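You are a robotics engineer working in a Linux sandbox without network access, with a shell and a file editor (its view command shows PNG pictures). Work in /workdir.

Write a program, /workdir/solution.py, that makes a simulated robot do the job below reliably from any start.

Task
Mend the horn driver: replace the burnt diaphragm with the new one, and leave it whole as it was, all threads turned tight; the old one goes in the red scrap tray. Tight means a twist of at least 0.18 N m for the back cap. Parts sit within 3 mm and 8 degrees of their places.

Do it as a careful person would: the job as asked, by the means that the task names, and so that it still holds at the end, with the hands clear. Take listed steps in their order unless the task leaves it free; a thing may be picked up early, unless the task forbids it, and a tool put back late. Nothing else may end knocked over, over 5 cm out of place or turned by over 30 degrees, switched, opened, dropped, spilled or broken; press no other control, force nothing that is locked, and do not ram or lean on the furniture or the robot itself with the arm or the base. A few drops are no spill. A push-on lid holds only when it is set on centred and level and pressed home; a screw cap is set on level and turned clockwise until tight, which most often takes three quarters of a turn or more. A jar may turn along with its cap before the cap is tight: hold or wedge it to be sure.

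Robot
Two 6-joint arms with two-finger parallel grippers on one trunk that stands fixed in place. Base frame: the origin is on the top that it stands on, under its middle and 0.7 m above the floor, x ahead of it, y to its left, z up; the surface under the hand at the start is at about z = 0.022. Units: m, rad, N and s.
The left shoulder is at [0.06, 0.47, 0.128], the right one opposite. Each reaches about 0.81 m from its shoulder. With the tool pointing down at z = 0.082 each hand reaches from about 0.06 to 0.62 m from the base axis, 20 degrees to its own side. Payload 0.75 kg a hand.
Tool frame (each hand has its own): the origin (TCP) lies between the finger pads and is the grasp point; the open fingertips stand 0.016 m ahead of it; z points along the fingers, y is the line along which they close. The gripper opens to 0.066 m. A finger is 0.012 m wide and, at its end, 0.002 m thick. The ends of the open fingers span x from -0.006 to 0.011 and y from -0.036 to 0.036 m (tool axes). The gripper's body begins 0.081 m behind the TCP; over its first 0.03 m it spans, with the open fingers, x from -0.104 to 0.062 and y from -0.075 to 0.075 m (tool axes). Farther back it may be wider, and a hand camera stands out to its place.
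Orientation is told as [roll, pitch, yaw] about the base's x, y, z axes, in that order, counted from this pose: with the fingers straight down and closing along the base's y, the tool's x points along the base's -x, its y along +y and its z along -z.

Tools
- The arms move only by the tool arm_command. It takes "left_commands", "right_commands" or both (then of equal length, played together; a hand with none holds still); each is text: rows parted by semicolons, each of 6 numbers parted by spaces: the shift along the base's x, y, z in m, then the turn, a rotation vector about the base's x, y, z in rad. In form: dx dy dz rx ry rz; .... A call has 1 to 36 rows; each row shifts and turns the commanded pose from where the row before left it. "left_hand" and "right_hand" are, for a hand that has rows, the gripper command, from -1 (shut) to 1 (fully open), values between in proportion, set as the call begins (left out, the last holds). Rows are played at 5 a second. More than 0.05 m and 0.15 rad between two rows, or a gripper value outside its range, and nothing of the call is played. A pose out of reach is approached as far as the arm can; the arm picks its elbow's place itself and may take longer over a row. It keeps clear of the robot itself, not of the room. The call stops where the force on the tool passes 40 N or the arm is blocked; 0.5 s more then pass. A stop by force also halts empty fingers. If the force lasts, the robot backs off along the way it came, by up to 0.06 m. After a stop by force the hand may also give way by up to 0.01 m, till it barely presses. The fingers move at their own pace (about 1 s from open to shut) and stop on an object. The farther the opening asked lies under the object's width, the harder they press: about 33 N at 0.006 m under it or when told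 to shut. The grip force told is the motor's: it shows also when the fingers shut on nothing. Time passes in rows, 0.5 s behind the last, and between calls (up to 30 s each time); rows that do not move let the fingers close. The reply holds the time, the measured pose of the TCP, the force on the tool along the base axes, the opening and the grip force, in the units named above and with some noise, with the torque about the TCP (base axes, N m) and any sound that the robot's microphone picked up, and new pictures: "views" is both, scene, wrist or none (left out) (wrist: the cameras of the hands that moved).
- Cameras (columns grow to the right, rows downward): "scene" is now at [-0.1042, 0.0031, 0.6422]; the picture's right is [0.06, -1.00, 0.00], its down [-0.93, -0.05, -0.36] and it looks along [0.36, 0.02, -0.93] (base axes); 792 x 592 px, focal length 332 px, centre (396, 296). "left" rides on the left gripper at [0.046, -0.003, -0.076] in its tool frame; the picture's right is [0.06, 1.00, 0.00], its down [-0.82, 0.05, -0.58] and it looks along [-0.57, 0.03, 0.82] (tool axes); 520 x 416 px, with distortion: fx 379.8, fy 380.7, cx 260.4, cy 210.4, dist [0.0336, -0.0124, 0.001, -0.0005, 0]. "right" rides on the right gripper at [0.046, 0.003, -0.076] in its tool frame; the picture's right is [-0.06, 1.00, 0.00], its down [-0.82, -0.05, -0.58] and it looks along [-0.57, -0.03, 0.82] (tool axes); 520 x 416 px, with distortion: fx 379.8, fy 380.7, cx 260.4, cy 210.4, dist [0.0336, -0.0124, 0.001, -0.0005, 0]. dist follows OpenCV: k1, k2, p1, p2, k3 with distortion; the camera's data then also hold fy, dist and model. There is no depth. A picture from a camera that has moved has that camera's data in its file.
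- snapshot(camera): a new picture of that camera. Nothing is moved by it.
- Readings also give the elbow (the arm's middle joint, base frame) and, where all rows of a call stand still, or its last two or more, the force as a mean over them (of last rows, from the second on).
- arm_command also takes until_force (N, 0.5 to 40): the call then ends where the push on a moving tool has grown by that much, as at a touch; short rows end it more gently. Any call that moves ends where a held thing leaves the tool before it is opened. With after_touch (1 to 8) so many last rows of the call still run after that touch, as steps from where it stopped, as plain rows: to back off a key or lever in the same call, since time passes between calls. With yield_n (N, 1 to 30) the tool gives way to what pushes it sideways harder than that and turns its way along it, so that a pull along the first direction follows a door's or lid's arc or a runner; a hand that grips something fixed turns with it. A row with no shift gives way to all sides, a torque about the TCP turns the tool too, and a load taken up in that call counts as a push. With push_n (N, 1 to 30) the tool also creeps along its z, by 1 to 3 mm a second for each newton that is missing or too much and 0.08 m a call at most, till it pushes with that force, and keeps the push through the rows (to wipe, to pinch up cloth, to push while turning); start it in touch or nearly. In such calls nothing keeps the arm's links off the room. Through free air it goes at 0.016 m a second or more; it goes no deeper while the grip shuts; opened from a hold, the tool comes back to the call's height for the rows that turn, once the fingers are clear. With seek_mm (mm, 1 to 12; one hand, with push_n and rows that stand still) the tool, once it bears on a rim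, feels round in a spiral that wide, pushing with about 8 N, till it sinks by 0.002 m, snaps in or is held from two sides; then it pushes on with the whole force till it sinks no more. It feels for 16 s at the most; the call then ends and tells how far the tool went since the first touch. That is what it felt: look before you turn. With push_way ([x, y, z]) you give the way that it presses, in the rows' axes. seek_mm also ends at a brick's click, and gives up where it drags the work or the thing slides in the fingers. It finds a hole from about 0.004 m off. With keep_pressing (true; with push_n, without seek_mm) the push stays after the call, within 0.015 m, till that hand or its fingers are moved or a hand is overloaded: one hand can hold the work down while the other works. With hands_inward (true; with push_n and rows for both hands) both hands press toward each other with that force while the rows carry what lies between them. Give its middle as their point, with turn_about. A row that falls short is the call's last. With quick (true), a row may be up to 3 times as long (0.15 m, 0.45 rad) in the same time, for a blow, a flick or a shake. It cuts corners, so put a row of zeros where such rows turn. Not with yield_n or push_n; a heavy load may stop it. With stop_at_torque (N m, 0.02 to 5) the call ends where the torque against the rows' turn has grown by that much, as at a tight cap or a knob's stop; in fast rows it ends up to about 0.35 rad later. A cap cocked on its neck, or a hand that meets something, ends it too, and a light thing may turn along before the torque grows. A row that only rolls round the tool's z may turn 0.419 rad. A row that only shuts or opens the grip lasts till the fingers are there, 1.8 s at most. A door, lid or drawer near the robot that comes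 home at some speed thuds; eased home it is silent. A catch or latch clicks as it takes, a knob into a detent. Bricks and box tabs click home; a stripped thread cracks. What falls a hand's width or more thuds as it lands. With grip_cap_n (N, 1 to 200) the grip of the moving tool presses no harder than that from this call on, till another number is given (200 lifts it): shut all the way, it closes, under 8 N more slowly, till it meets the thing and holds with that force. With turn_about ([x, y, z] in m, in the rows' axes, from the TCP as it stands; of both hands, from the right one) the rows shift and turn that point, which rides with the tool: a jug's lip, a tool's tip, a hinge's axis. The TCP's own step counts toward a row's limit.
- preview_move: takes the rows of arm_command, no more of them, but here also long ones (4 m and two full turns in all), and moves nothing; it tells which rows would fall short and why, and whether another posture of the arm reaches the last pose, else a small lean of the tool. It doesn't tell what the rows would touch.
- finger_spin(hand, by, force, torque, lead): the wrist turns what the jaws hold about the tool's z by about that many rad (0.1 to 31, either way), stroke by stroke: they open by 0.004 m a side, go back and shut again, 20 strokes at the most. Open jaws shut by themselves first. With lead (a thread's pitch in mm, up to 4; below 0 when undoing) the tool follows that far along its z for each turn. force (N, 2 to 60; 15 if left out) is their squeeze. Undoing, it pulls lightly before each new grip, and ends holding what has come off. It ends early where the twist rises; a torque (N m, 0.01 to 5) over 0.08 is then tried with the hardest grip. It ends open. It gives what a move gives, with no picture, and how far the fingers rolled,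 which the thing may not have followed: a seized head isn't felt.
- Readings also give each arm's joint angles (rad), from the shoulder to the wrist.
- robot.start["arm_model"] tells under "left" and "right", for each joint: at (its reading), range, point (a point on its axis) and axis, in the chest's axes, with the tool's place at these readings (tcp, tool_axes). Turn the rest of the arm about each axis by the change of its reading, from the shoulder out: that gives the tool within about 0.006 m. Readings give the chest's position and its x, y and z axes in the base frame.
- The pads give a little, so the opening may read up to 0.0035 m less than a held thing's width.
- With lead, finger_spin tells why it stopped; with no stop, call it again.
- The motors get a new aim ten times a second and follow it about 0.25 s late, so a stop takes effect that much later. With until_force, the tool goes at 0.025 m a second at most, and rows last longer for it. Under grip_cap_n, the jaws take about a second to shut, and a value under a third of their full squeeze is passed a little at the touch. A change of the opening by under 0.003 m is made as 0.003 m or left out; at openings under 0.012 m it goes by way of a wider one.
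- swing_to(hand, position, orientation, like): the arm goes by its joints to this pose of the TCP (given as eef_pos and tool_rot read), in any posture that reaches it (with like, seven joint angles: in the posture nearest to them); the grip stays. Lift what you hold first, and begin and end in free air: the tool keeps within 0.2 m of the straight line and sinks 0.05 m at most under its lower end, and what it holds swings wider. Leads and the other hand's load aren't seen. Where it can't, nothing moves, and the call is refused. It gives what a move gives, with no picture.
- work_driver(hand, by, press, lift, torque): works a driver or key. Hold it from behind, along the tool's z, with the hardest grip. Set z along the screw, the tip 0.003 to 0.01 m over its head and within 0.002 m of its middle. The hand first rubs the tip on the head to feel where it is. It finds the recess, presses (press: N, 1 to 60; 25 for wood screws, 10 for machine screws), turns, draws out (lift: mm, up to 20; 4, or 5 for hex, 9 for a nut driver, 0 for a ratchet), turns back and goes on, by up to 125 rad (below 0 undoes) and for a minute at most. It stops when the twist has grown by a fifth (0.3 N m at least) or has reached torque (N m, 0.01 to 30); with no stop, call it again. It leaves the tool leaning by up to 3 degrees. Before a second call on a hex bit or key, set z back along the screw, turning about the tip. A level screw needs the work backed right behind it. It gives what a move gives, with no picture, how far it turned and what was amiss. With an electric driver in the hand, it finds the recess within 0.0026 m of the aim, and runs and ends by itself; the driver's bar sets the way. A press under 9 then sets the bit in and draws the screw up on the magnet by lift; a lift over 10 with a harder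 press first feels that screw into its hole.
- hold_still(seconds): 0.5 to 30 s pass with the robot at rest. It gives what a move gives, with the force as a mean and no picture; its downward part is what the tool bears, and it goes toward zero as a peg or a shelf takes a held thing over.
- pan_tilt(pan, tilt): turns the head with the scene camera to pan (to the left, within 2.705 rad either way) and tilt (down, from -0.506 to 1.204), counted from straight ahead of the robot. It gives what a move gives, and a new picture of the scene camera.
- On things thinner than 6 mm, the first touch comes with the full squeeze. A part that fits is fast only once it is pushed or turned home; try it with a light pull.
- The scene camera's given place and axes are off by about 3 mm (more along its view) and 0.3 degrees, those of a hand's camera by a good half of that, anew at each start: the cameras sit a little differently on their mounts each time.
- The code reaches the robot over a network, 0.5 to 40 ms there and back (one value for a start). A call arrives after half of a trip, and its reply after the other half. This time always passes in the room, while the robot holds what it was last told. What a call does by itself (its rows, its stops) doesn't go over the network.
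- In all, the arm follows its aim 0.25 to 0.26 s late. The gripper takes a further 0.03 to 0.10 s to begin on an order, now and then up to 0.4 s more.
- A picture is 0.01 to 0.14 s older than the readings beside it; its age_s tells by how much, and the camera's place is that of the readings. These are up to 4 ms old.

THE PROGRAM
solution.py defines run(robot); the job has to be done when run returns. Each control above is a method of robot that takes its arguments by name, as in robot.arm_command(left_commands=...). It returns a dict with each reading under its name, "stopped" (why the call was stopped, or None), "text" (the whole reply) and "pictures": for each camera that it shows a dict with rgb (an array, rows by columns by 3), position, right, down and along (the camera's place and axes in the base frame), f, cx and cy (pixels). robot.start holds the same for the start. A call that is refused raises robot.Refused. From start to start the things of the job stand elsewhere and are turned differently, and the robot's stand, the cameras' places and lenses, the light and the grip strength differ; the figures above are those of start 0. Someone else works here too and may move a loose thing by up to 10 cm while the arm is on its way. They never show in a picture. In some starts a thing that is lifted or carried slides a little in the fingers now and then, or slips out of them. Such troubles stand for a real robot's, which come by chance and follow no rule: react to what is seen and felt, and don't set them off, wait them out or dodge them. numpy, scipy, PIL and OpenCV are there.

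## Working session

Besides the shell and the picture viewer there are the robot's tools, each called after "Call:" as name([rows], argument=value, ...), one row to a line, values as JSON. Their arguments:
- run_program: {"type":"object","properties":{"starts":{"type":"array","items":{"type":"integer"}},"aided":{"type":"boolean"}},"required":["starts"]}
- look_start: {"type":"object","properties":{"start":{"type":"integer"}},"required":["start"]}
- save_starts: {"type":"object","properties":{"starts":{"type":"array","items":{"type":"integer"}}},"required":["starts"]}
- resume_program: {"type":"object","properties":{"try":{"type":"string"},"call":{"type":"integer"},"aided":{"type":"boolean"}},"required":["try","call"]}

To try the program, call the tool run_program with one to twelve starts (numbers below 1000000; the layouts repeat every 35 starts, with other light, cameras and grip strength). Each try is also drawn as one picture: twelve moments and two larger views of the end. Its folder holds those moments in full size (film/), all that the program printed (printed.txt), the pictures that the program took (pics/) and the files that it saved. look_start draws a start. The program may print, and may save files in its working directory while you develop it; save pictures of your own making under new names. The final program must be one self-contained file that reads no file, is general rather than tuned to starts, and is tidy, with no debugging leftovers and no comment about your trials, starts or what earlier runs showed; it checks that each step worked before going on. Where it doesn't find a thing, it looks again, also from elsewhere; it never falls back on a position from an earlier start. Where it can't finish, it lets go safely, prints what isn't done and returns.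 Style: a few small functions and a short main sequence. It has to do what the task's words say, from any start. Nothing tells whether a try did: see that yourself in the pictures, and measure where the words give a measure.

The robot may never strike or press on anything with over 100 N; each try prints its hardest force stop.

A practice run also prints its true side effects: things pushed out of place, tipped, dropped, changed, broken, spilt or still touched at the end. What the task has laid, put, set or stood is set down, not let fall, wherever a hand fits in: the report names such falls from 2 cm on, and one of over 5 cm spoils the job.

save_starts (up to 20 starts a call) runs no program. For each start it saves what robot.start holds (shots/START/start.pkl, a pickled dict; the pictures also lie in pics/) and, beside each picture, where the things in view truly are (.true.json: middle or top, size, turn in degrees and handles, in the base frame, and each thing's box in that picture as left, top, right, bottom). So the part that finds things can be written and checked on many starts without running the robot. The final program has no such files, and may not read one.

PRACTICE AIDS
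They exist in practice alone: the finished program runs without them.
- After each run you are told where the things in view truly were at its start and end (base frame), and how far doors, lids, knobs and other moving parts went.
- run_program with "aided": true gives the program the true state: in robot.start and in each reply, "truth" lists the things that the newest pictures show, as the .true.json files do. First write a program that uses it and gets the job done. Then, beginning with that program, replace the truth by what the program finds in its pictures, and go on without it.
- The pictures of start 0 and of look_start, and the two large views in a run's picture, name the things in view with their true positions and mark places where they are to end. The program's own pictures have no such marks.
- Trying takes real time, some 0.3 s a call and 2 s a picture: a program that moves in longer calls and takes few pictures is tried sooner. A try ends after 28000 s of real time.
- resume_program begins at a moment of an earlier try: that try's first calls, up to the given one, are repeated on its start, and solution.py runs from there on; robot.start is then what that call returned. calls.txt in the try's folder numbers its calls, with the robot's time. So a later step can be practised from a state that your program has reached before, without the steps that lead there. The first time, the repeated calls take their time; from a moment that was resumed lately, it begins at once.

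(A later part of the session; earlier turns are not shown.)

```bash
cd /workdir; ls; ls src dev runs; wc -l src/*; cat dev/ev.sh; cat dev/build.sh; cat dev/drop.sh
```

```text
dev
pics
runs
shots
solution.py
src
start0
dev:
base0.py
build.sh
c1.py
drop.sh
e1.py
e2.py
e3.py
e4.py
e5.py
ev.sh
exp1.py
exp2.py
exp3.py
f.sh
f1.py
g1.py
g2.py
geo.py
h1.py
j1.py
j2.py
j3.py
keys.py
lib.py
m0.png
m1.png
m1.py
m2.png
mont.py
mounts.pkl
plot.py
q1.py
q10.py
q2.py
q3.py
q4.py
q5.py
q6.py
q7.py
q8.py
q9.py
replay.py
s1.py
s2.py
s3.py
s4.py
show.sh
src_016
src_017
src_018
sub.py
t1.py
t2.py
t3.py
test_drop.py
test_tumble.py
u1.py
u2.py
u3.py
u4.py
u5.py
u6.py
vis.py
z.png
z2.png

runs:
003_start0
004_start0
005_start0
006_start0
007_start0
008_start0
009_start1
009_start3
009_start4
009_start8
010_start1
010_start3
010_start4
010_start8
011_start1
011_start3
012_start1
012_start8
013_start0
013_start3
013_start8
014_start0
014_start3
014_start8
015_start0
015_start3
015_start8
016_start0
016_start1
016_start10
016_start11
016_start2
016_start4
016_start5
016_start6
016_start7
016_start9
017_start12
017_start13
017_start14
017_start15
017_start16
017_start17
017_start18
017_start19
017_start20
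017_start4
017_start6
017_start7
018_start13
018_start15
018_start21
018_start22
018_start23
018_start24
018_start6
018_start7
019_start1
019_start2
019_start3
019_start8
020_start1
020_start17
020_start2
021_start25
021_start26
021_start27
021_start29

src:
1_vision.py
2_things.py
3_arm.py
4_scene.py
5_job.py
9_debug.py
  225 src/1_vision.py
  155 src/2_things.py
  181 src/3_arm.py
   79 src/4_scene.py
  499 src/5_job.py
   76 src/9_debug.py
 1215 total
# events of a run
for d in /workdir/runs/$1_start*; do echo "== ${d##*/}"; grep -E '^## (sight|turn|scrap|seat|screw_on|set_aside)|!!|^ +T |GRIP|TURN' $d/log.txt | awk '/^ +T /{t[$2]=$0; if(after==1)last=$2; next} /STAGED/{after=1; print; next} /^## sight/{if(after){print t[last]; after=0}; printf "sight%s ", $(NF-2) $(NF-1); next} /GRIP/{printf "G(%s %s %s) ", $3,$4,$5; next} /^## /{printf "\n%s %s: ", $2, $3; next} /staged:/{next} {print}' | sed -E 's/tilt\[.*yaw.*//; s/; the commanded.*//; s/ +/ /g' | cut -c1-${2:-200}; echo; done
cd /workdir; cat src/[1-5]_*.py src/9_debug.py > solution.py; python -c "import solution"
cd /workdir; (cat src/[1-5]_*.py src/9_debug.py dev/keys.py; echo "SEED=$1; PROB=$2"; cat dev/test_drop.py) > solution.py; python -c "import solution"
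```

```bash
cd /workdir; cat src/1_vision.py src/2_things.py
```

```text
"""Replace a horn driver's diaphragm: cap off, clamp ring off, swap, ring on, cap tight."""
from copy import copy
from dataclasses import dataclass, replace
from itertools import product
from typing import Callable

import cv2
import numpy as np
from numpy.linalg import inv, norm
from scipy.ndimage import distance_transform_edt, gaussian_filter, map_coordinates
from scipy.spatial import ConvexHull
from scipy.spatial.transform import Rotation

GREY, BLUE, RED, STRIPE, ANY = range(5)


class Trouble(Exception):
    """A step did not work."""


# ---------------------------------------------------------------- poses (4 x 4 matrices)

def frame(place=(0, 0, 0), turn=(0, 0, 0)):
    pose = np.eye(4)
    pose[:3, :3], pose[:3, 3] = Rotation.from_rotvec(turn).as_matrix(), place
    return pose


def upright(x=0.0, y=0.0, z=0.0, yaw=0.0):
    return frame((x, y, z), (0, 0, yaw))


def placed(pose, place):
    pose = pose.copy()
    pose[:3, 3] = place
    return pose


def carried(pose, points):
    return np.asarray(points)[..., :3] @ pose[:3, :3].T + pose[:3, 3]


def gap(goal, pose):
    """Shift and turn that lead from pose to goal."""
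    return np.r_[goal[:3, 3] - pose[:3, 3], Rotation.from_matrix(goal[:3, :3] @ pose[:3, :3].T).as_rotvec()]


def yaw_of(pose):
    return np.arctan2(-pose[0, 1], pose[1, 1])


def lean_of(pose):
    """The turn by which a pose's z leans away from the vertical."""
    return np.cross((0, 0, 1), pose[:3, 2])


def wrapped(angle, period=2 * np.pi):
    return (angle + period / 2) % period - period / 2


DOWN = frame(turn=(0, np.pi, 0))


# ---------------------------------------------------------------- pictures

class View:
    """A picture with its camera; `pose` is where the camera is."""

    def __init__(self, picture):
        self.pose = np.eye(4)
        self.pose[:3, :3] = Rotation.from_matrix(np.array([picture[k] for k in ("right", "down", "along")]).T).as_matrix()
        self.pose[:3, 3] = picture["position"]
        self.focal = np.array([picture["f"], picture.get("fy", picture["f"])])
        self.centre = np.array([picture["cx"], picture["cy"]])
        self.distortion = picture.get("dist", [0] * 5)
        self.rgb = picture["rgb"] / np.percentile(picture["rgb"], 70)
        self.colours = red, green, blue = [gaussian_filter(self.rgb[..., k], 0.7) for k in range(3)]
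        grey = (red + green + blue) / 3
        self.layers = grey, 2 * (blue - red), 2 * (red - green)
        self.hidden = np.zeros(grey.shape, np.uint8)

    def pixels(self, points):
        local = carried(inv(self.pose), points)
        x, y = np.moveaxis(local[..., :2] / np.maximum(local[..., 2:], 0.005), -1, 0)
        k1, k2, p1, p2, _ = self.distortion
        r = np.minimum(x * x + y * y, 2)
        scale = 1 + r * (k1 + r * k2)
        bent = x * scale + 2 * p1 * x * y + p2 * (r + 2 * x * x), y * scale + p1 * (r + 2 * y * y) + 2 * p2 * x * y
        return np.stack(bent, -1) * self.focal + self.centre

    def without(self, *bodies):
        """The same view with these convex bodies masked out."""
        view = copy(self)
        view.hidden = self.hidden.copy()
        for points in bodies:
            hull = cv2.convexHull(np.round(self.pixels(points)).astype(np.int32))
            cv2.fillConvexPoly(view.hidden, hull, 1)
            cv2.polylines(view.hidden, [hull], True, 1, 5)
        return view


def sample(image, pixels, outside=np.nan):
    return map_coordinates(image, [pixels[..., 1], pixels[..., 0]], order=1, cval=outside)


# An edge model has one row per point: place, direction, colour layer. The layer is higher to the left.

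def circle(radius, z, layer=GREY, sign=1, at=(0, 0), n=60):
    a = np.linspace(0, 2 * np.pi, n, endpoint=False)
    return np.c_[at[0] + radius * np.cos(a), at[1] + radius * np.sin(a), np.full(n, z),
                 -sign * np.sin(a), sign * np.cos(a), np.zeros(n), np.full(n, layer)]


def path(corners, layer=GREY, n=16):
    corners = np.array(corners, float)
    return np.vstack([np.c_[a + np.linspace(0.1, 0.9, n)[:, None] * (b - a), np.tile((b - a) / norm(b - a), (n, 1)),
                            np.full(n, layer)] for a, b in zip(corners, corners[1:])])


def box(x0, x1, y0, y1, z, layer, n):
    return path([(x1, y0, z), (x1, y1, z), (x0, y1, z), (x0, y0, z), (x1, y0, z)], layer, n)


def cylinder(radius, low, high):
    return np.vstack([circle(radius, low), circle(radius, high)])


def outline(radius, low, high, eye, layer, sign):
    """A cylinder's silhouette: the foot on the side of the eye, the top on the other."""
    edges = circle(radius, high, layer, sign)
    edges[edges[:, :2] @ eye[:2] > radius ** 2, 2] = low
    return edges


def far_rim(radius, z, eye, layer, sign):
    """That part of a cylinder's top rim below which the wall is out of sight."""
    edges = circle(radius, z, layer, sign, n=80)
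    return edges[edges[:, :2] @ eye[:2] < radius ** 2]


def silhouette(body, eye, layer, sign, n=90):
    """Outline of a convex body, given as points, seen from above."""
    corners = body[ConvexHull((body - eye)[:, :2] / (eye - body)[:, 2:]).vertices]
    corners = np.vstack([corners, corners[:1]])
    way = np.r_[0, np.cumsum(norm(np.diff(corners, axis=0), axis=1))]
    points = np.transpose([np.interp(np.linspace(0, way[-1], n + 1), way, column) for column in corners.T])
    steps = np.diff(points, axis=0)
    return np.c_[points[1:] - steps / 2, sign * steps / norm(steps, axis=1, keepdims=True), np.full(n, layer)]


def edge_pixels(view, edges, pose):
    at = view.pixels(carried(pose, edges))
    along = view.pixels(carried(pose, edges[:, :3] + 1e-4 * edges[:, 3:6])) - at
    return at, along[:, ::-1] * [1, -1] / norm(along, axis=1, keepdims=True)


def contrast(view, edges, at, normal, spread):
    """Step in brightness across each edge at several trial pixels; NaN where it can't be seen."""
    steps = np.zeros(at.shape[:-1])
    for layer in np.unique(edges[:, 6]).astype(int):
        k = edges[:, 6] == layer
        here, across = at[k], spread * normal[k, None]
        if layer == ANY:
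            steps[k] = norm([sample(c, here + across) - sample(c, here - across) for c in view.colours], axis=0) / 2
        elif layer == STRIPE:
            beside = [sample(view.layers[GREY], here + side * across) for side in (-2.5, 2.5)]
            steps[k] = sample(view.layers[GREY], here) - np.maximum(*beside)
        else:
            steps[k] = sample(view.layers[layer], here + across) - sample(view.layers[layer], here - across)
    return np.where(sample(view.hidden, at, 1) > 0, np.nan, steps)


def best_of(view, edges, pose, trials, spread):
    """Index of the trial (a copy of the edges' points, moved) that matches the picture best."""
    normal = edge_pixels(view, edges, pose)[1]
    steps = contrast(view, edges, view.pixels(carried(pose, trials)), normal, spread)
    return np.nan_to_num(np.clip(steps, -0.3, 0.3)).mean(0).argmax()


def slid_to_match(view, edges, pose, reach):
    """Coarse search in the thing's own plane."""
    step = 2.5 * norm(carried(pose, edges).mean(0) - view.pose[:3, 3]) / view.focal[0]
    row = np.arange(-reach, reach + step, step)
    shifts = np.stack(np.meshgrid(row, row, [0]), -1).reshape(-1, 3)
    return pose @ frame(shifts[best_of(view, edges, pose, edges[:, None, :3] + shifts, 2.5)])


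def spun_to_match(view, edges, pose, period):
    """Coarse search round the thing's own axis."""
    def score(trial):
        at, normal = edge_pixels(view, edges, trial)
        return np.nan_to_num(np.clip(contrast(view, edges, at[:, None], normal, 2), -0.4, 0.4)).sum()
    return max((pose @ upright(yaw=a) for a in np.arange(-period / 2, period / 2, 0.05)), key=score)


def fit(view, edges, pose, slack, reaches=(8, 5, 3, 2)):
    """Pose that lays the edges on the picture, and the share of them that match.

    slack: expected error of the pose given, as shift and turn in the thing's own axes.
    """
    slack, middle = np.array(slack, float), frame((0, 0, edges[:, 2].mean()))
    pivot, back = pose @ middle, inv(middle)

    def posed(x):
        return pivot @ frame(x[:3] * slack[:3], x[3:] * slack[3:]) @ back

    x = np.zeros(6)
    for reach in reaches:
        at, normal = edge_pixels(view, edges, posed(x))
        offsets = np.arange(-reach, reach + 0.1, 0.25)
        steps = contrast(view, edges, at[:, None] + normal[:, None] * offsets[:, None], normal, 1.0)
        seen = ~np.isnan(steps).any(1)
        peak = np.nan_to_num(steps).argmax(1)
        good = seen & (steps.max(1) > 0.05) & (peak > 0) & (peak < len(offsets) - 1)
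        found = (at + normal * offsets[peak, None])[good]

        def misses(x):
            return ((view.pixels(carried(posed(x), edges[good])) - found) * normal[good]).sum(1)

        for _ in range(4):
            miss = misses(x)
            slopes = np.transpose([(misses(x + step) - miss) * 100 for step in np.eye(6) / 100])
            weighted = slopes.T / (1 + (miss / (0.3 * reach)) ** 2)
            x = x - np.linalg.solve(weighted @ slopes + np.eye(6), weighted @ miss + x)
    return posed(x), np.sum(abs(misses(x)) < 1.0) / max(seen.sum(), 0.25 * len(edges))


# ---------------------------------------------------------------- the things
# Origins lie in the middle of the underside; red marks and the thick pin lie toward -y.

PIN_OFFSET, PIN_TOP, PLATE = 0.0185, 0.071, (0.05, 0.065)
RED_DOT = circle(0.004, 0.0438, RED, at=(0, -0.0368), n=12)
BACK_ROW, BACK_HEIGHT = 0.3, 0.105      # the bench is clear up to this x; behind it stand things of this height
TRAY_RIM, TRAY_FLOOR = box(-0.055, 0.055, -0.055, 0.055, 0.025, RED, 24), 0.004


def driver_edges(eye):
    plate = box(-PLATE[0], PLATE[0], -PLATE[1], PLATE[1], 0.0129, BLUE, 30)
    outward = plate[:, [4, 3]] * [1, -1]
    plate[((eye[:2] - plate[:, :2]) * outward).sum(1) > 0, 2] = 0.0009
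    return np.vstack([plate, circle(0.0426, 0.0438, n=100), RED_DOT,
                      *(circle(0.0045, 0.0178, at=(0, y), n=12) for y in (-0.0542, 0.0542))])


def finger_edges(width):
    """Outline of both finger tips, in the tool's frame."""
    tip = np.array([(0.0124, 0.0096, -0.003), (0.008, 0.003, 0.0164), (0.008, 0, 0.0164),
                    (-0.0017, 0, 0.0164), (-0.0052, 0.0002, -0.003)]) + (0, width / 2, 0)
    edges = np.vstack([path(tip[:2]), path(tip[2:])])
    return np.vstack([edges * [1, -1, 1, 1, -1, 1, 1], edges * [1, 1, 1, -1, -1, -1, 1]])


def finger_hulls(width):
    hull = np.array([(0.009, 0, 0.017), (-0.002, 0, 0.017), (0.009, 0.003, 0.017), (-0.015, 0, -0.052),
                     (-0.015, 0.05, -0.052), (0.024, 0.026, -0.052)]) + (0, width / 2, 0)
    return hull, hull * [1, -1, 1]


def hand_points():
    """Points on the underside of the open hand: fingers, rail, body and camera."""
    fingers = [hull[:3] + (hull[3:] - hull[:3]) * [share, share ** 1.5, share]
               for hull in finger_hulls(0.066) for share in np.linspace(0, 1, 13)]
    rail = product((-0.025, 0.025), np.linspace(-0.075, 0.075, 7), [-0.081])
    body = product(np.linspace(-0.104, 0.03, 7), (-0.025, 0.025), [-0.081])
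    camera = product((0.035, 0.062), (-0.022, 0, 0.022), [-0.065])
    return np.vstack([*fingers, *rail, *body, *camera])


def cap_edges(eye):
    return np.vstack([circle(0.012, 0.045, STRIPE), outline(0.03, 0, 0.031, eye, GREY, -1)])


def ring_edges(eye):
    return np.vstack([far_rim(0.0235, 0.009, eye, ANY, 1), circle(0.0145, 0.009, ANY)])


def new_edges(eye):
    return np.vstack([far_rim(0.0235, 0.01, eye, BLUE, 1), circle(0.0138, 0.01, BLUE, -1)])


def burnt_edges(eye):
    return np.vstack([far_rim(0.0235, 0.01, eye, ANY, 1), circle(0.0138, 0.01, GREY, -1)])


def holes(thick, thin, z):
    return np.vstack([circle(thick, z, ANY, at=(0, -PIN_OFFSET), n=14), circle(thin, z, ANY, at=(0, PIN_OFFSET), n=14)])


RING_MARKS = holes(0.0026, 0.0026, 0.009)
DIAPHRAGM_MARKS = np.vstack([holes(0.0026, 0.0018, 0.01),
                             *(box(x - 0.003, x + 0.003, -0.0232, -0.0154, 0.01, RED, 4) for x in (-0.0085, 0.0085))])


@dataclass(eq=False)
class Part:
    name: str
    radius: float
    height: float
    seat: float             # height of its underside when it is set on the driver
    width: float            # where it is gripped
    grip: tuple             # the TCP in its frame: to the side of the camera's opposite, and up
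    edges: Callable         # round edges, as seen from a point
    marks: np.ndarray       # edges that show how it is turned
    period: float           # turn after which it looks the same
    blueness: int           # whether it is more or less blue than the bench
    tilt: float = 0         # how far it lies tipped over, toward its x


CAP = Part("back cap", 0.03, 0.045, 0.051, 0.041, (0, 0.051), cap_edges, np.zeros((0, 7)), 0, 1)
RING = Part("clamp ring", 0.0235, 0.009, 0.064, 0.046, (0.0025, 0.018), ring_edges, RING_MARKS, np.pi, -1)
BURNT = Part("burnt diaphragm", 0.0235, 0.01, 0.054, 0.046, (0.0025, 0.018), burnt_edges, DIAPHRAGM_MARKS, 2 * np.pi, 1)
NEW = Part("new diaphragm", 0.0235, 0.01, 0.054, 0.046, (0.0025, 0.018), new_edges, DIAPHRAGM_MARKS, 2 * np.pi, 1)


def cap_body(tilt):
    """Points on the hull of the cap when it is tipped over, about the middle of its wall."""
    hull = np.vstack([cylinder(0.03, 0, 0.031), circle(0.02, 0.045)])
    return carried(frame(turn=(0, tilt, 0)) @ upright(z=-0.0155), hull)


def cap_middle(tilt):
    return -cap_body(tilt)[:, 2].min()


def tumbled_cap(tilt):
    """The cap lying tipped over, as a part of its own that is gripped across its wall."""
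    body = cap_body(tilt) + (0, 0, cap_middle(tilt))
    mouth = [circle(0.0277, 0.045, GREY, -1)] * (tilt == np.pi)
    return replace(CAP, height=body[:, 2].max(), width=0.06, grip=(0, cap_middle(tilt) + 0.008), tilt=tilt,
                   edges=lambda eye: np.vstack([silhouette(body, eye, BLUE, 1), *mouth]))


TUMBLED = {CAP: [tumbled_cap(tilt) for tilt in (np.pi, 2.17, np.pi / 2)]}


def eye_in(view, pose):
    return (inv(pose) @ view.pose)[:3, 3]


def fit_part(view, part, pose, reach, tilt=0.02, depth=0.004):
    """Pose of a part that lies within reach of the pose given, and how well it matches."""
    pose = slid_to_match(view, part.edges(eye_in(view, pose)), pose, reach)
    edges = part.edges(eye_in(view, pose))
    pose, match = fit(view, edges, pose, [0.005, 0.005, depth, tilt, tilt, 0.2 * (0 < part.tilt < np.pi)])
    if not part.period:
        return pose, match
    pose = spun_to_match(view, part.marks, pose, part.period)
    edges = np.vstack([part.edges(eye_in(view, pose)), part.marks])
    return fit(view, edges, pose, [0.005, 0.005, depth, tilt, tilt, 0.1], (6, 4, 3, 2))


def fits_askew(view, part, pose, reach):
    """Poses that match a part which may have come to rest higher, or leaning; level ones first."""
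    for z, lean in product((0, 0.01), ((0, 0, 0), (0.25, 0, 0), (-0.25, 0, 0), (0, 0.25, 0), (0, -0.25, 0))):
        seen, match = fit_part(view, part, pose @ frame((0, 0, z), lean), reach, 0.08, 0.01)
        if match > 0.65:
            yield seen


def fits_tumbled(view, part, place, reach):
    """Ways of lying tipped over, with their poses, that match a part; the best first."""
    fits = []
    for lying in TUMBLED.get(part, []):
        for yaw in np.arange(12 if lying.tilt < np.pi else 1) * np.pi / 6:
            pose = fit_part(view, lying, place @ upright(yaw=yaw), reach, 0.01)[0]
            fits.append((lying, *fit_part(view, lying, pose, 0.002, 0.01)))
    return [(lying, pose) for lying, pose, match in sorted(fits, key=lambda fit: -fit[2]) if match > 0.62]


def fit_driver(view, pose, reach, top, tilt):
    """top: radius and height of what stands on the driver's neck."""
    edges = driver_edges(eye_in(view, pose))
    pose = slid_to_match(view, edges, pose, reach)
    view = view.without(carried(pose, cylinder(top[0], 0.045, top[1])))
    return fit(view, edges, pose, [0.02, 0.02, 0.01, tilt, tilt, 0.1], (12, 8, 5, 3, 2))


def fit_tray(view, pose):
    pose = slid_to_match(view, TRAY_RIM, pose, 0.02)
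    return fit(view, TRAY_RIM, pose, [0.01, 0.01, 0.005, 0.02, 0.02, 0.1], (12, 8, 5, 3, 2))
```

```bash
cd /workdir; cat src/3_arm.py src/4_scene.py
```

```text
# ---------------------------------------------------------------- the arms

JOINTS = [0, 1, 3, 4, 5, 6]
FRICTION = np.array([2, 16, 6, 1.5, 3, 1]) / 1000           # how far each joint trails its aim, rad
SCATTER = np.array([0.3, 1.2, 0.7, 0.6, 0.6, 0.15]) / 1000  # error that moving a sticky joint brings, m
WEIGHTS = np.array([1, 1, 0.7, 0.06, 0.06, 0.03])           # what errors of shift and turn count for
OPEN, GRIP = 0.066, 0.03
STILL = np.zeros(6)


def split(twist, pace):
    count = int(min(32, 1 + max(norm(twist[:3]) / pace, norm(twist[3:]) / 0.13)))
    return [twist / count] * count


class Arm:
    """One arm. `reading` is the tool's pose by the motors, `pose` the same as corrected by its camera."""

    def __init__(self, robot, side):
        self.robot, self.side = robot, side
        self.model = robot.start["arm_model"][side]
        self.shoulder, self.outward = np.array(self.model["point"][0][:2]), 1 if side == "left" else -1
        self.axis, self.bearing, self.aim = DOWN[:3, 2], 0, np.zeros(3)
        self.offset, self.skew = np.zeros(3), np.eye(4)
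        self.mount, self.mount_match = np.zeros(3), 0
        self.read(robot.start)

    def read(self, reply):
        turn = Rotation.from_euler("xyz", reply[self.side + "_tool_rot"]).as_rotvec()
        self.reading = frame(reply[self.side + "_eef_pos"], turn) @ DOWN
        self.angles = np.array(reply[self.side + "_joint angles"])
        self.width = reply[self.side + "_gripper_width"]
        self.load = -reply[self.side + "_contact_force"][2]
        self.torque = reply[self.side + "_moment"][2]

    @property
    def pose(self):
        return placed(self.skew @ self.reading, self.reading[:3, 3] + self.offset)

    def correct(self, seen, true):
        """Learn the readings' error from a thing whose true pose is known."""
        pose = true @ inv(seen) @ self.pose
        self.offset, self.skew = pose[:3, 3] - self.reading[:3, 3], placed(pose @ inv(self.reading), 0)

    def twist_to(self, goal):
        return gap(placed(self.skew.T @ goal, goal[:3, 3] - self.offset), self.reading)

    def send(self, rows, opening=None, **options):
        if opening is not None:
            options[self.side + "_hand"] = 2 * opening / OPEN - 1
        options[self.side + "_commands"] = "; ".join(" ".join(f"{v:.5f}" for v in row) for row in rows)
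        try:
            reply = self.robot.arm_command(**options)
        except self.robot.Refused as refusal:
            raise Trouble(refusal)
        self.read(reply)
        for row in rows:
            self.aim, self.axis = self.aim + row[:3], Rotation.from_rotvec(row[3:]).apply(self.axis)
        if reply["stopped"]:
            self.axis, self.bearing = self.reading[:3, 2], 0
            if "stop_at_torque" not in options:
                raise Trouble(reply["stopped"])

    def jacobian(self):
        pose, axes, points = np.eye(4), [], []
        for j in JOINTS:
            axes.append(pose[:3, :3] @ self.model["axis"][j])
            points.append(carried(pose, self.model["point"][j]))
            pose = frame(points[-1], axes[-1] * (self.angles[j] - self.model["at"][j])) @ frame(-points[-1]) @ pose
        return np.vstack([np.cross(axes, carried(pose, self.model["tcp"]) - points).T, np.transpose(axes)])

    def plan(self, goal):
        """Joint steps toward a pose, leaving out joints that would add more error than they take away."""
        effect, miss = WEIGHTS[:, None] * self.jacobian(), WEIGHTS * self.twist_to(goal)
        plans = [np.linalg.lstsq(effect * used, miss, rcond=None)[0] * used for used in product((0, 1), repeat=6)]
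        return min(plans, key=lambda steps: norm(effect @ steps - miss) ** 2 + norm(SCATTER[steps != 0]) ** 2)

    def lead(self, steps):
        """How far the aim must run ahead before these joints follow."""
        return self.jacobian() @ (np.sign(steps) * FRICTION)

    def travel(self, goal):
        """A long straight move. Every move leaves the joints unstrained, so that they don't creep later."""
        turn = self.wrist(goal) - self.wrist(self.pose)
        if abs(turn) > 2:
            self.roll(turn)
        twist = self.twist_to(goal)
        self.send(split(twist, 0.025))
        self.send([-self.jacobian() @ np.clip(np.linalg.solve(self.jacobian(), twist) / 2, -FRICTION, FRICTION)])

    def move(self, goal, pace=0.005):
        """A short straight move with the joints' friction taken up."""
        steps = self.plan(goal)
        self.send([self.lead(steps), *split(self.jacobian() @ steps, pace), STILL, -self.lead(steps)])

    def settle(self, goal, tries=6):
        """Move, and correct by the readings for as long as that helps."""
        self.aim = self.reading[:3, 3]
        for _ in range(tries):
            if self.plan(goal)[:5].any() or abs(self.twist_to(goal)[5]) > 0.01:
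                self.move(goal)
            lag = self.aim - self.reading[:3, 3]
            log('   lag', mm(lag)) if norm(lag) > 0.009 else 0
            if norm(lag) > 0.016:
                self.send(split(np.r_[-lag, 0, 0, 0], 0.01))
                raise Trouble("the hand is blocked")

    def roll(self, angle, rise=0.0, pace=0.4, **options):
        """Turn about the wrist's own axis, anticlockwise as seen from above."""
        count = int(abs(angle) / pace) + 1
        self.send([np.r_[-self.axis * rise, -self.axis * angle] / count] * count + [STILL], **options)

    def bear(self, depth):
        """Press down by aiming this far below where the tool rests, with the joints' friction taken up."""
        shift, self.bearing = np.array([0, 0, self.bearing - depth, 0, 0, 0]), depth
        self.send([shift + self.lead(np.linalg.solve(self.jacobian(), shift))])

    def grip(self, opening):
        self.send([STILL] * 4, opening)

    def yaw(self):
        return yaw_of(self.pose)

    def easy_yaw(self, pose):
        """The yaw at which the wrist is in the middle of its range."""
        x, y = pose[:2, 3] - self.shoulder
        return np.arctan2(y, x)

    def wrist(self, pose):
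        return wrapped(yaw_of(pose) - self.easy_yaw(pose))

    def at_ease(self, pose):
        """Whether the arm reaches a pose with the wrist neither straight nor near a stop."""
        shoulder, elbow, wrist = np.array(self.model["point"])[[1, 3, 5]]
        x, y, z = carried(pose, (0, 0, -norm(self.model["tcp"] - wrist))) - shoulder - self.robot.start["chest position"]
        stretch = norm((x, y, z)) / (norm(elbow - shoulder) + norm(wrist - elbow))
        droop = np.arccos(min(stretch, 1)) - np.arctan2(z, np.hypot(x, y))
        bend = np.arccos(frame(turn=(0, 0, np.arctan2(y, x)))[:3, :3] @ (np.cos(droop), 0, -np.sin(droop)) @ pose[:3, 2])
        return stretch < 0.965 and 0.45 < bend < 2 and abs(self.wrist(pose)) < 2.8

    def work_yaw(self, pose, along=False):
        """A yaw that keeps the gripper's long side toward the robot; along: closing along the pose's y."""
        yaw = self.easy_yaw(pose) - self.outward
        return yaw + wrapped(yaw_of(pose) - yaw, np.pi) if along else yaw

    def lift(self, height):
        self.move(frame((0, 0, height)) @ self.pose)

    def go_over(self, goal, height):
        """Reach a pose from above, crossing the bench with the TCP at this height or higher."""
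        at_the_back = max(goal[0, 3], self.pose[0, 3]) > BACK_ROW - 0.055
        height = max(height, goal[2, 3], (BACK_HEIGHT + 0.04) * at_the_back)
        if norm(gap(goal, self.pose)[:2]) > 0.02 or norm(gap(goal, self.pose)[3:]) > 0.25:
            if self.pose[2, 3] < height - 0.01:
                self.lift(height - self.pose[2, 3])
            self.travel(placed(goal, (*goal[:2, 3], height)))
        if norm(gap(goal, self.pose)[:3]) > 0.04:
            self.travel(frame((0, 0, 0.01)) @ goal)
        self.settle(goal, 3)

    def park(self):
        """Up and to the side, out of the head's view of the bench."""
        goal = upright(0.17, 0.26 * self.outward, 0.26, -self.outward * np.pi / 2) @ DOWN
        if norm(gap(goal, self.pose)[:3]) > 0.03:
            clear = 0.26 if self.pose[0, 3] > BACK_ROW else 0.16
            if self.pose[2, 3] < clear - 0.01:
                self.lift(clear - self.pose[2, 3])
            self.travel(goal)

    def look(self):
        """A wrist picture with the fingers masked; their outline tells how the camera sits on its mount."""
        view = View(self.robot.snapshot(camera=self.side)["pictures"][self.side])
        if self.mount_match < 0.9 and self.width > OPEN - 0.001:
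            edges = finger_edges(self.width)
            seen, match = fit(view, edges, slid_to_match(view, edges, self.reading, 0.007), [0.004] * 3 + [0] * 3, (10, 6, 3, 2))
            if match > self.mount_match:
                self.mount, self.mount_match = (inv(seen) @ self.reading)[:3, 3], match
        view.pose = self.pose @ frame(self.mount) @ inv(self.reading) @ view.pose
        return view.without(*(carried(self.pose, hull) for hull in finger_hulls(self.width)))


# ---------------------------------------------------------------- the bench as the head sees it

CELL = 0.002
BENCH = np.stack(np.meshgrid(np.arange(-0.03, 0.33, CELL), np.arange(-0.36, 0.36, CELL), indexing="ij"), -1)
PATCH = np.stack(np.meshgrid(*[np.arange(-50, 51) * CELL] * 2, indexing="ij"), -1)


def bench_at(z):
    return np.dstack([BENCH, np.full(BENCH.shape[:2], z)])


def plan_of(view, image, z):
    """A picture layer redrawn as a plan of the bench at one height."""
    return sample(image, view.pixels(bench_at(z)), 0)


def rim_score(plan, distance):
    """How far the plan is higher inside a shape than outside, along most of its rim."""
    bearing = np.arctan2(PATCH[..., 1], PATCH[..., 0])
    scores = []
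    for sector in np.arange(8) * np.pi / 4:
        rim = (abs(wrapped(bearing - sector)) < np.pi / 8) & (abs(distance) < 0.008) & (abs(distance) > 0.001)
        inner, outer = rim & (distance < 0), rim & (distance > 0)
        scores.append(cv2.filter2D(plan, -1, inner / inner.sum() - outer / outer.sum()))
    return np.sort(scores, axis=0)[:6].mean(0)


def find_box(view, layer, half, z):
    """Pose on the bench of the best rectangle of this colour and size."""
    plan, trials = plan_of(view, view.layers[layer], z), []
    for yaw in np.arange(-np.pi / 2, np.pi / 2, 0.15):
        score = rim_score(plan, (abs(PATCH @ upright(yaw=yaw)[:2, :2]) - half).max(-1))
        trials.append((score.max(), *BENCH.reshape(-1, 2)[score.argmax()], yaw))
    _, x, y, yaw = max(trials)
    return upright(x, y, 0, yaw)


def find_driver(view):
    """Pose of the driver and how well it matches; the red dot tells which way round it stands."""
    plate = find_box(view, BLUE, PLATE, 0.0129)
    pose = max(plate, plate @ upright(yaw=np.pi), key=lambda way: sample(view.layers[RED], view.pixels(carried(way, RED_DOT)), 0).max())
    return fit(view, driver_edges(eye_in(view, pose)), pose, [0.005, 0.005, 0, 0, 0, 0.1], (3, 2))


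def distance_from(pose):
    return norm(BENCH - pose[:2, 3], axis=-1)


def beside(points, pose, half=0.0):
    """How far points lie outside a rectangle, as seen from above; below 0 inside."""
    beyond = abs(carried(inv(pose), points)[..., :2]) - half
    return norm(np.maximum(beyond, 0), axis=-1) + np.minimum(beyond.max(-1), 0)


def likeness(view, part):
    """Plan of how much each place looks like this part."""
    plan = part.blueness * plan_of(view, view.layers[BLUE], part.height / 2)
    return rim_score(plan, norm(PATCH, axis=-1) - part.radius).clip(0)


def likely_places(score, near, taken):
    """The best places of a plan, near ones preferred. taken: poses of other things."""
    score = score * np.exp(-(distance_from(near) / 0.3) ** 2) * (distance_from(upright()) > 0.07) * (BENCH[..., 0] < BACK_ROW + 0.01)
    for pose in taken:
        score[distance_from(pose) < 0.04] = 0
    for _ in range(4):
        pose = upright(*BENCH.reshape(-1, 2)[score.argmax()])
        yield pose
        score[distance_from(pose) < 0.03] = 0


def bare_wood(view):
    """Plan of where the bench top shows its own colour."""
    colour = np.dstack([plan_of(view, gaussian_filter(view.rgb[..., k], 1.5), 0) for k in range(3)]) + 1e-3
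    tint = colour / colour.sum(-1, keepdims=True)
    other = norm(tint - np.median(tint, axis=(0, 1)), axis=-1) > 0.022
    return cv2.morphologyEx(other.astype(np.uint8), cv2.MORPH_OPEN, np.ones((7, 7))) == 0
```

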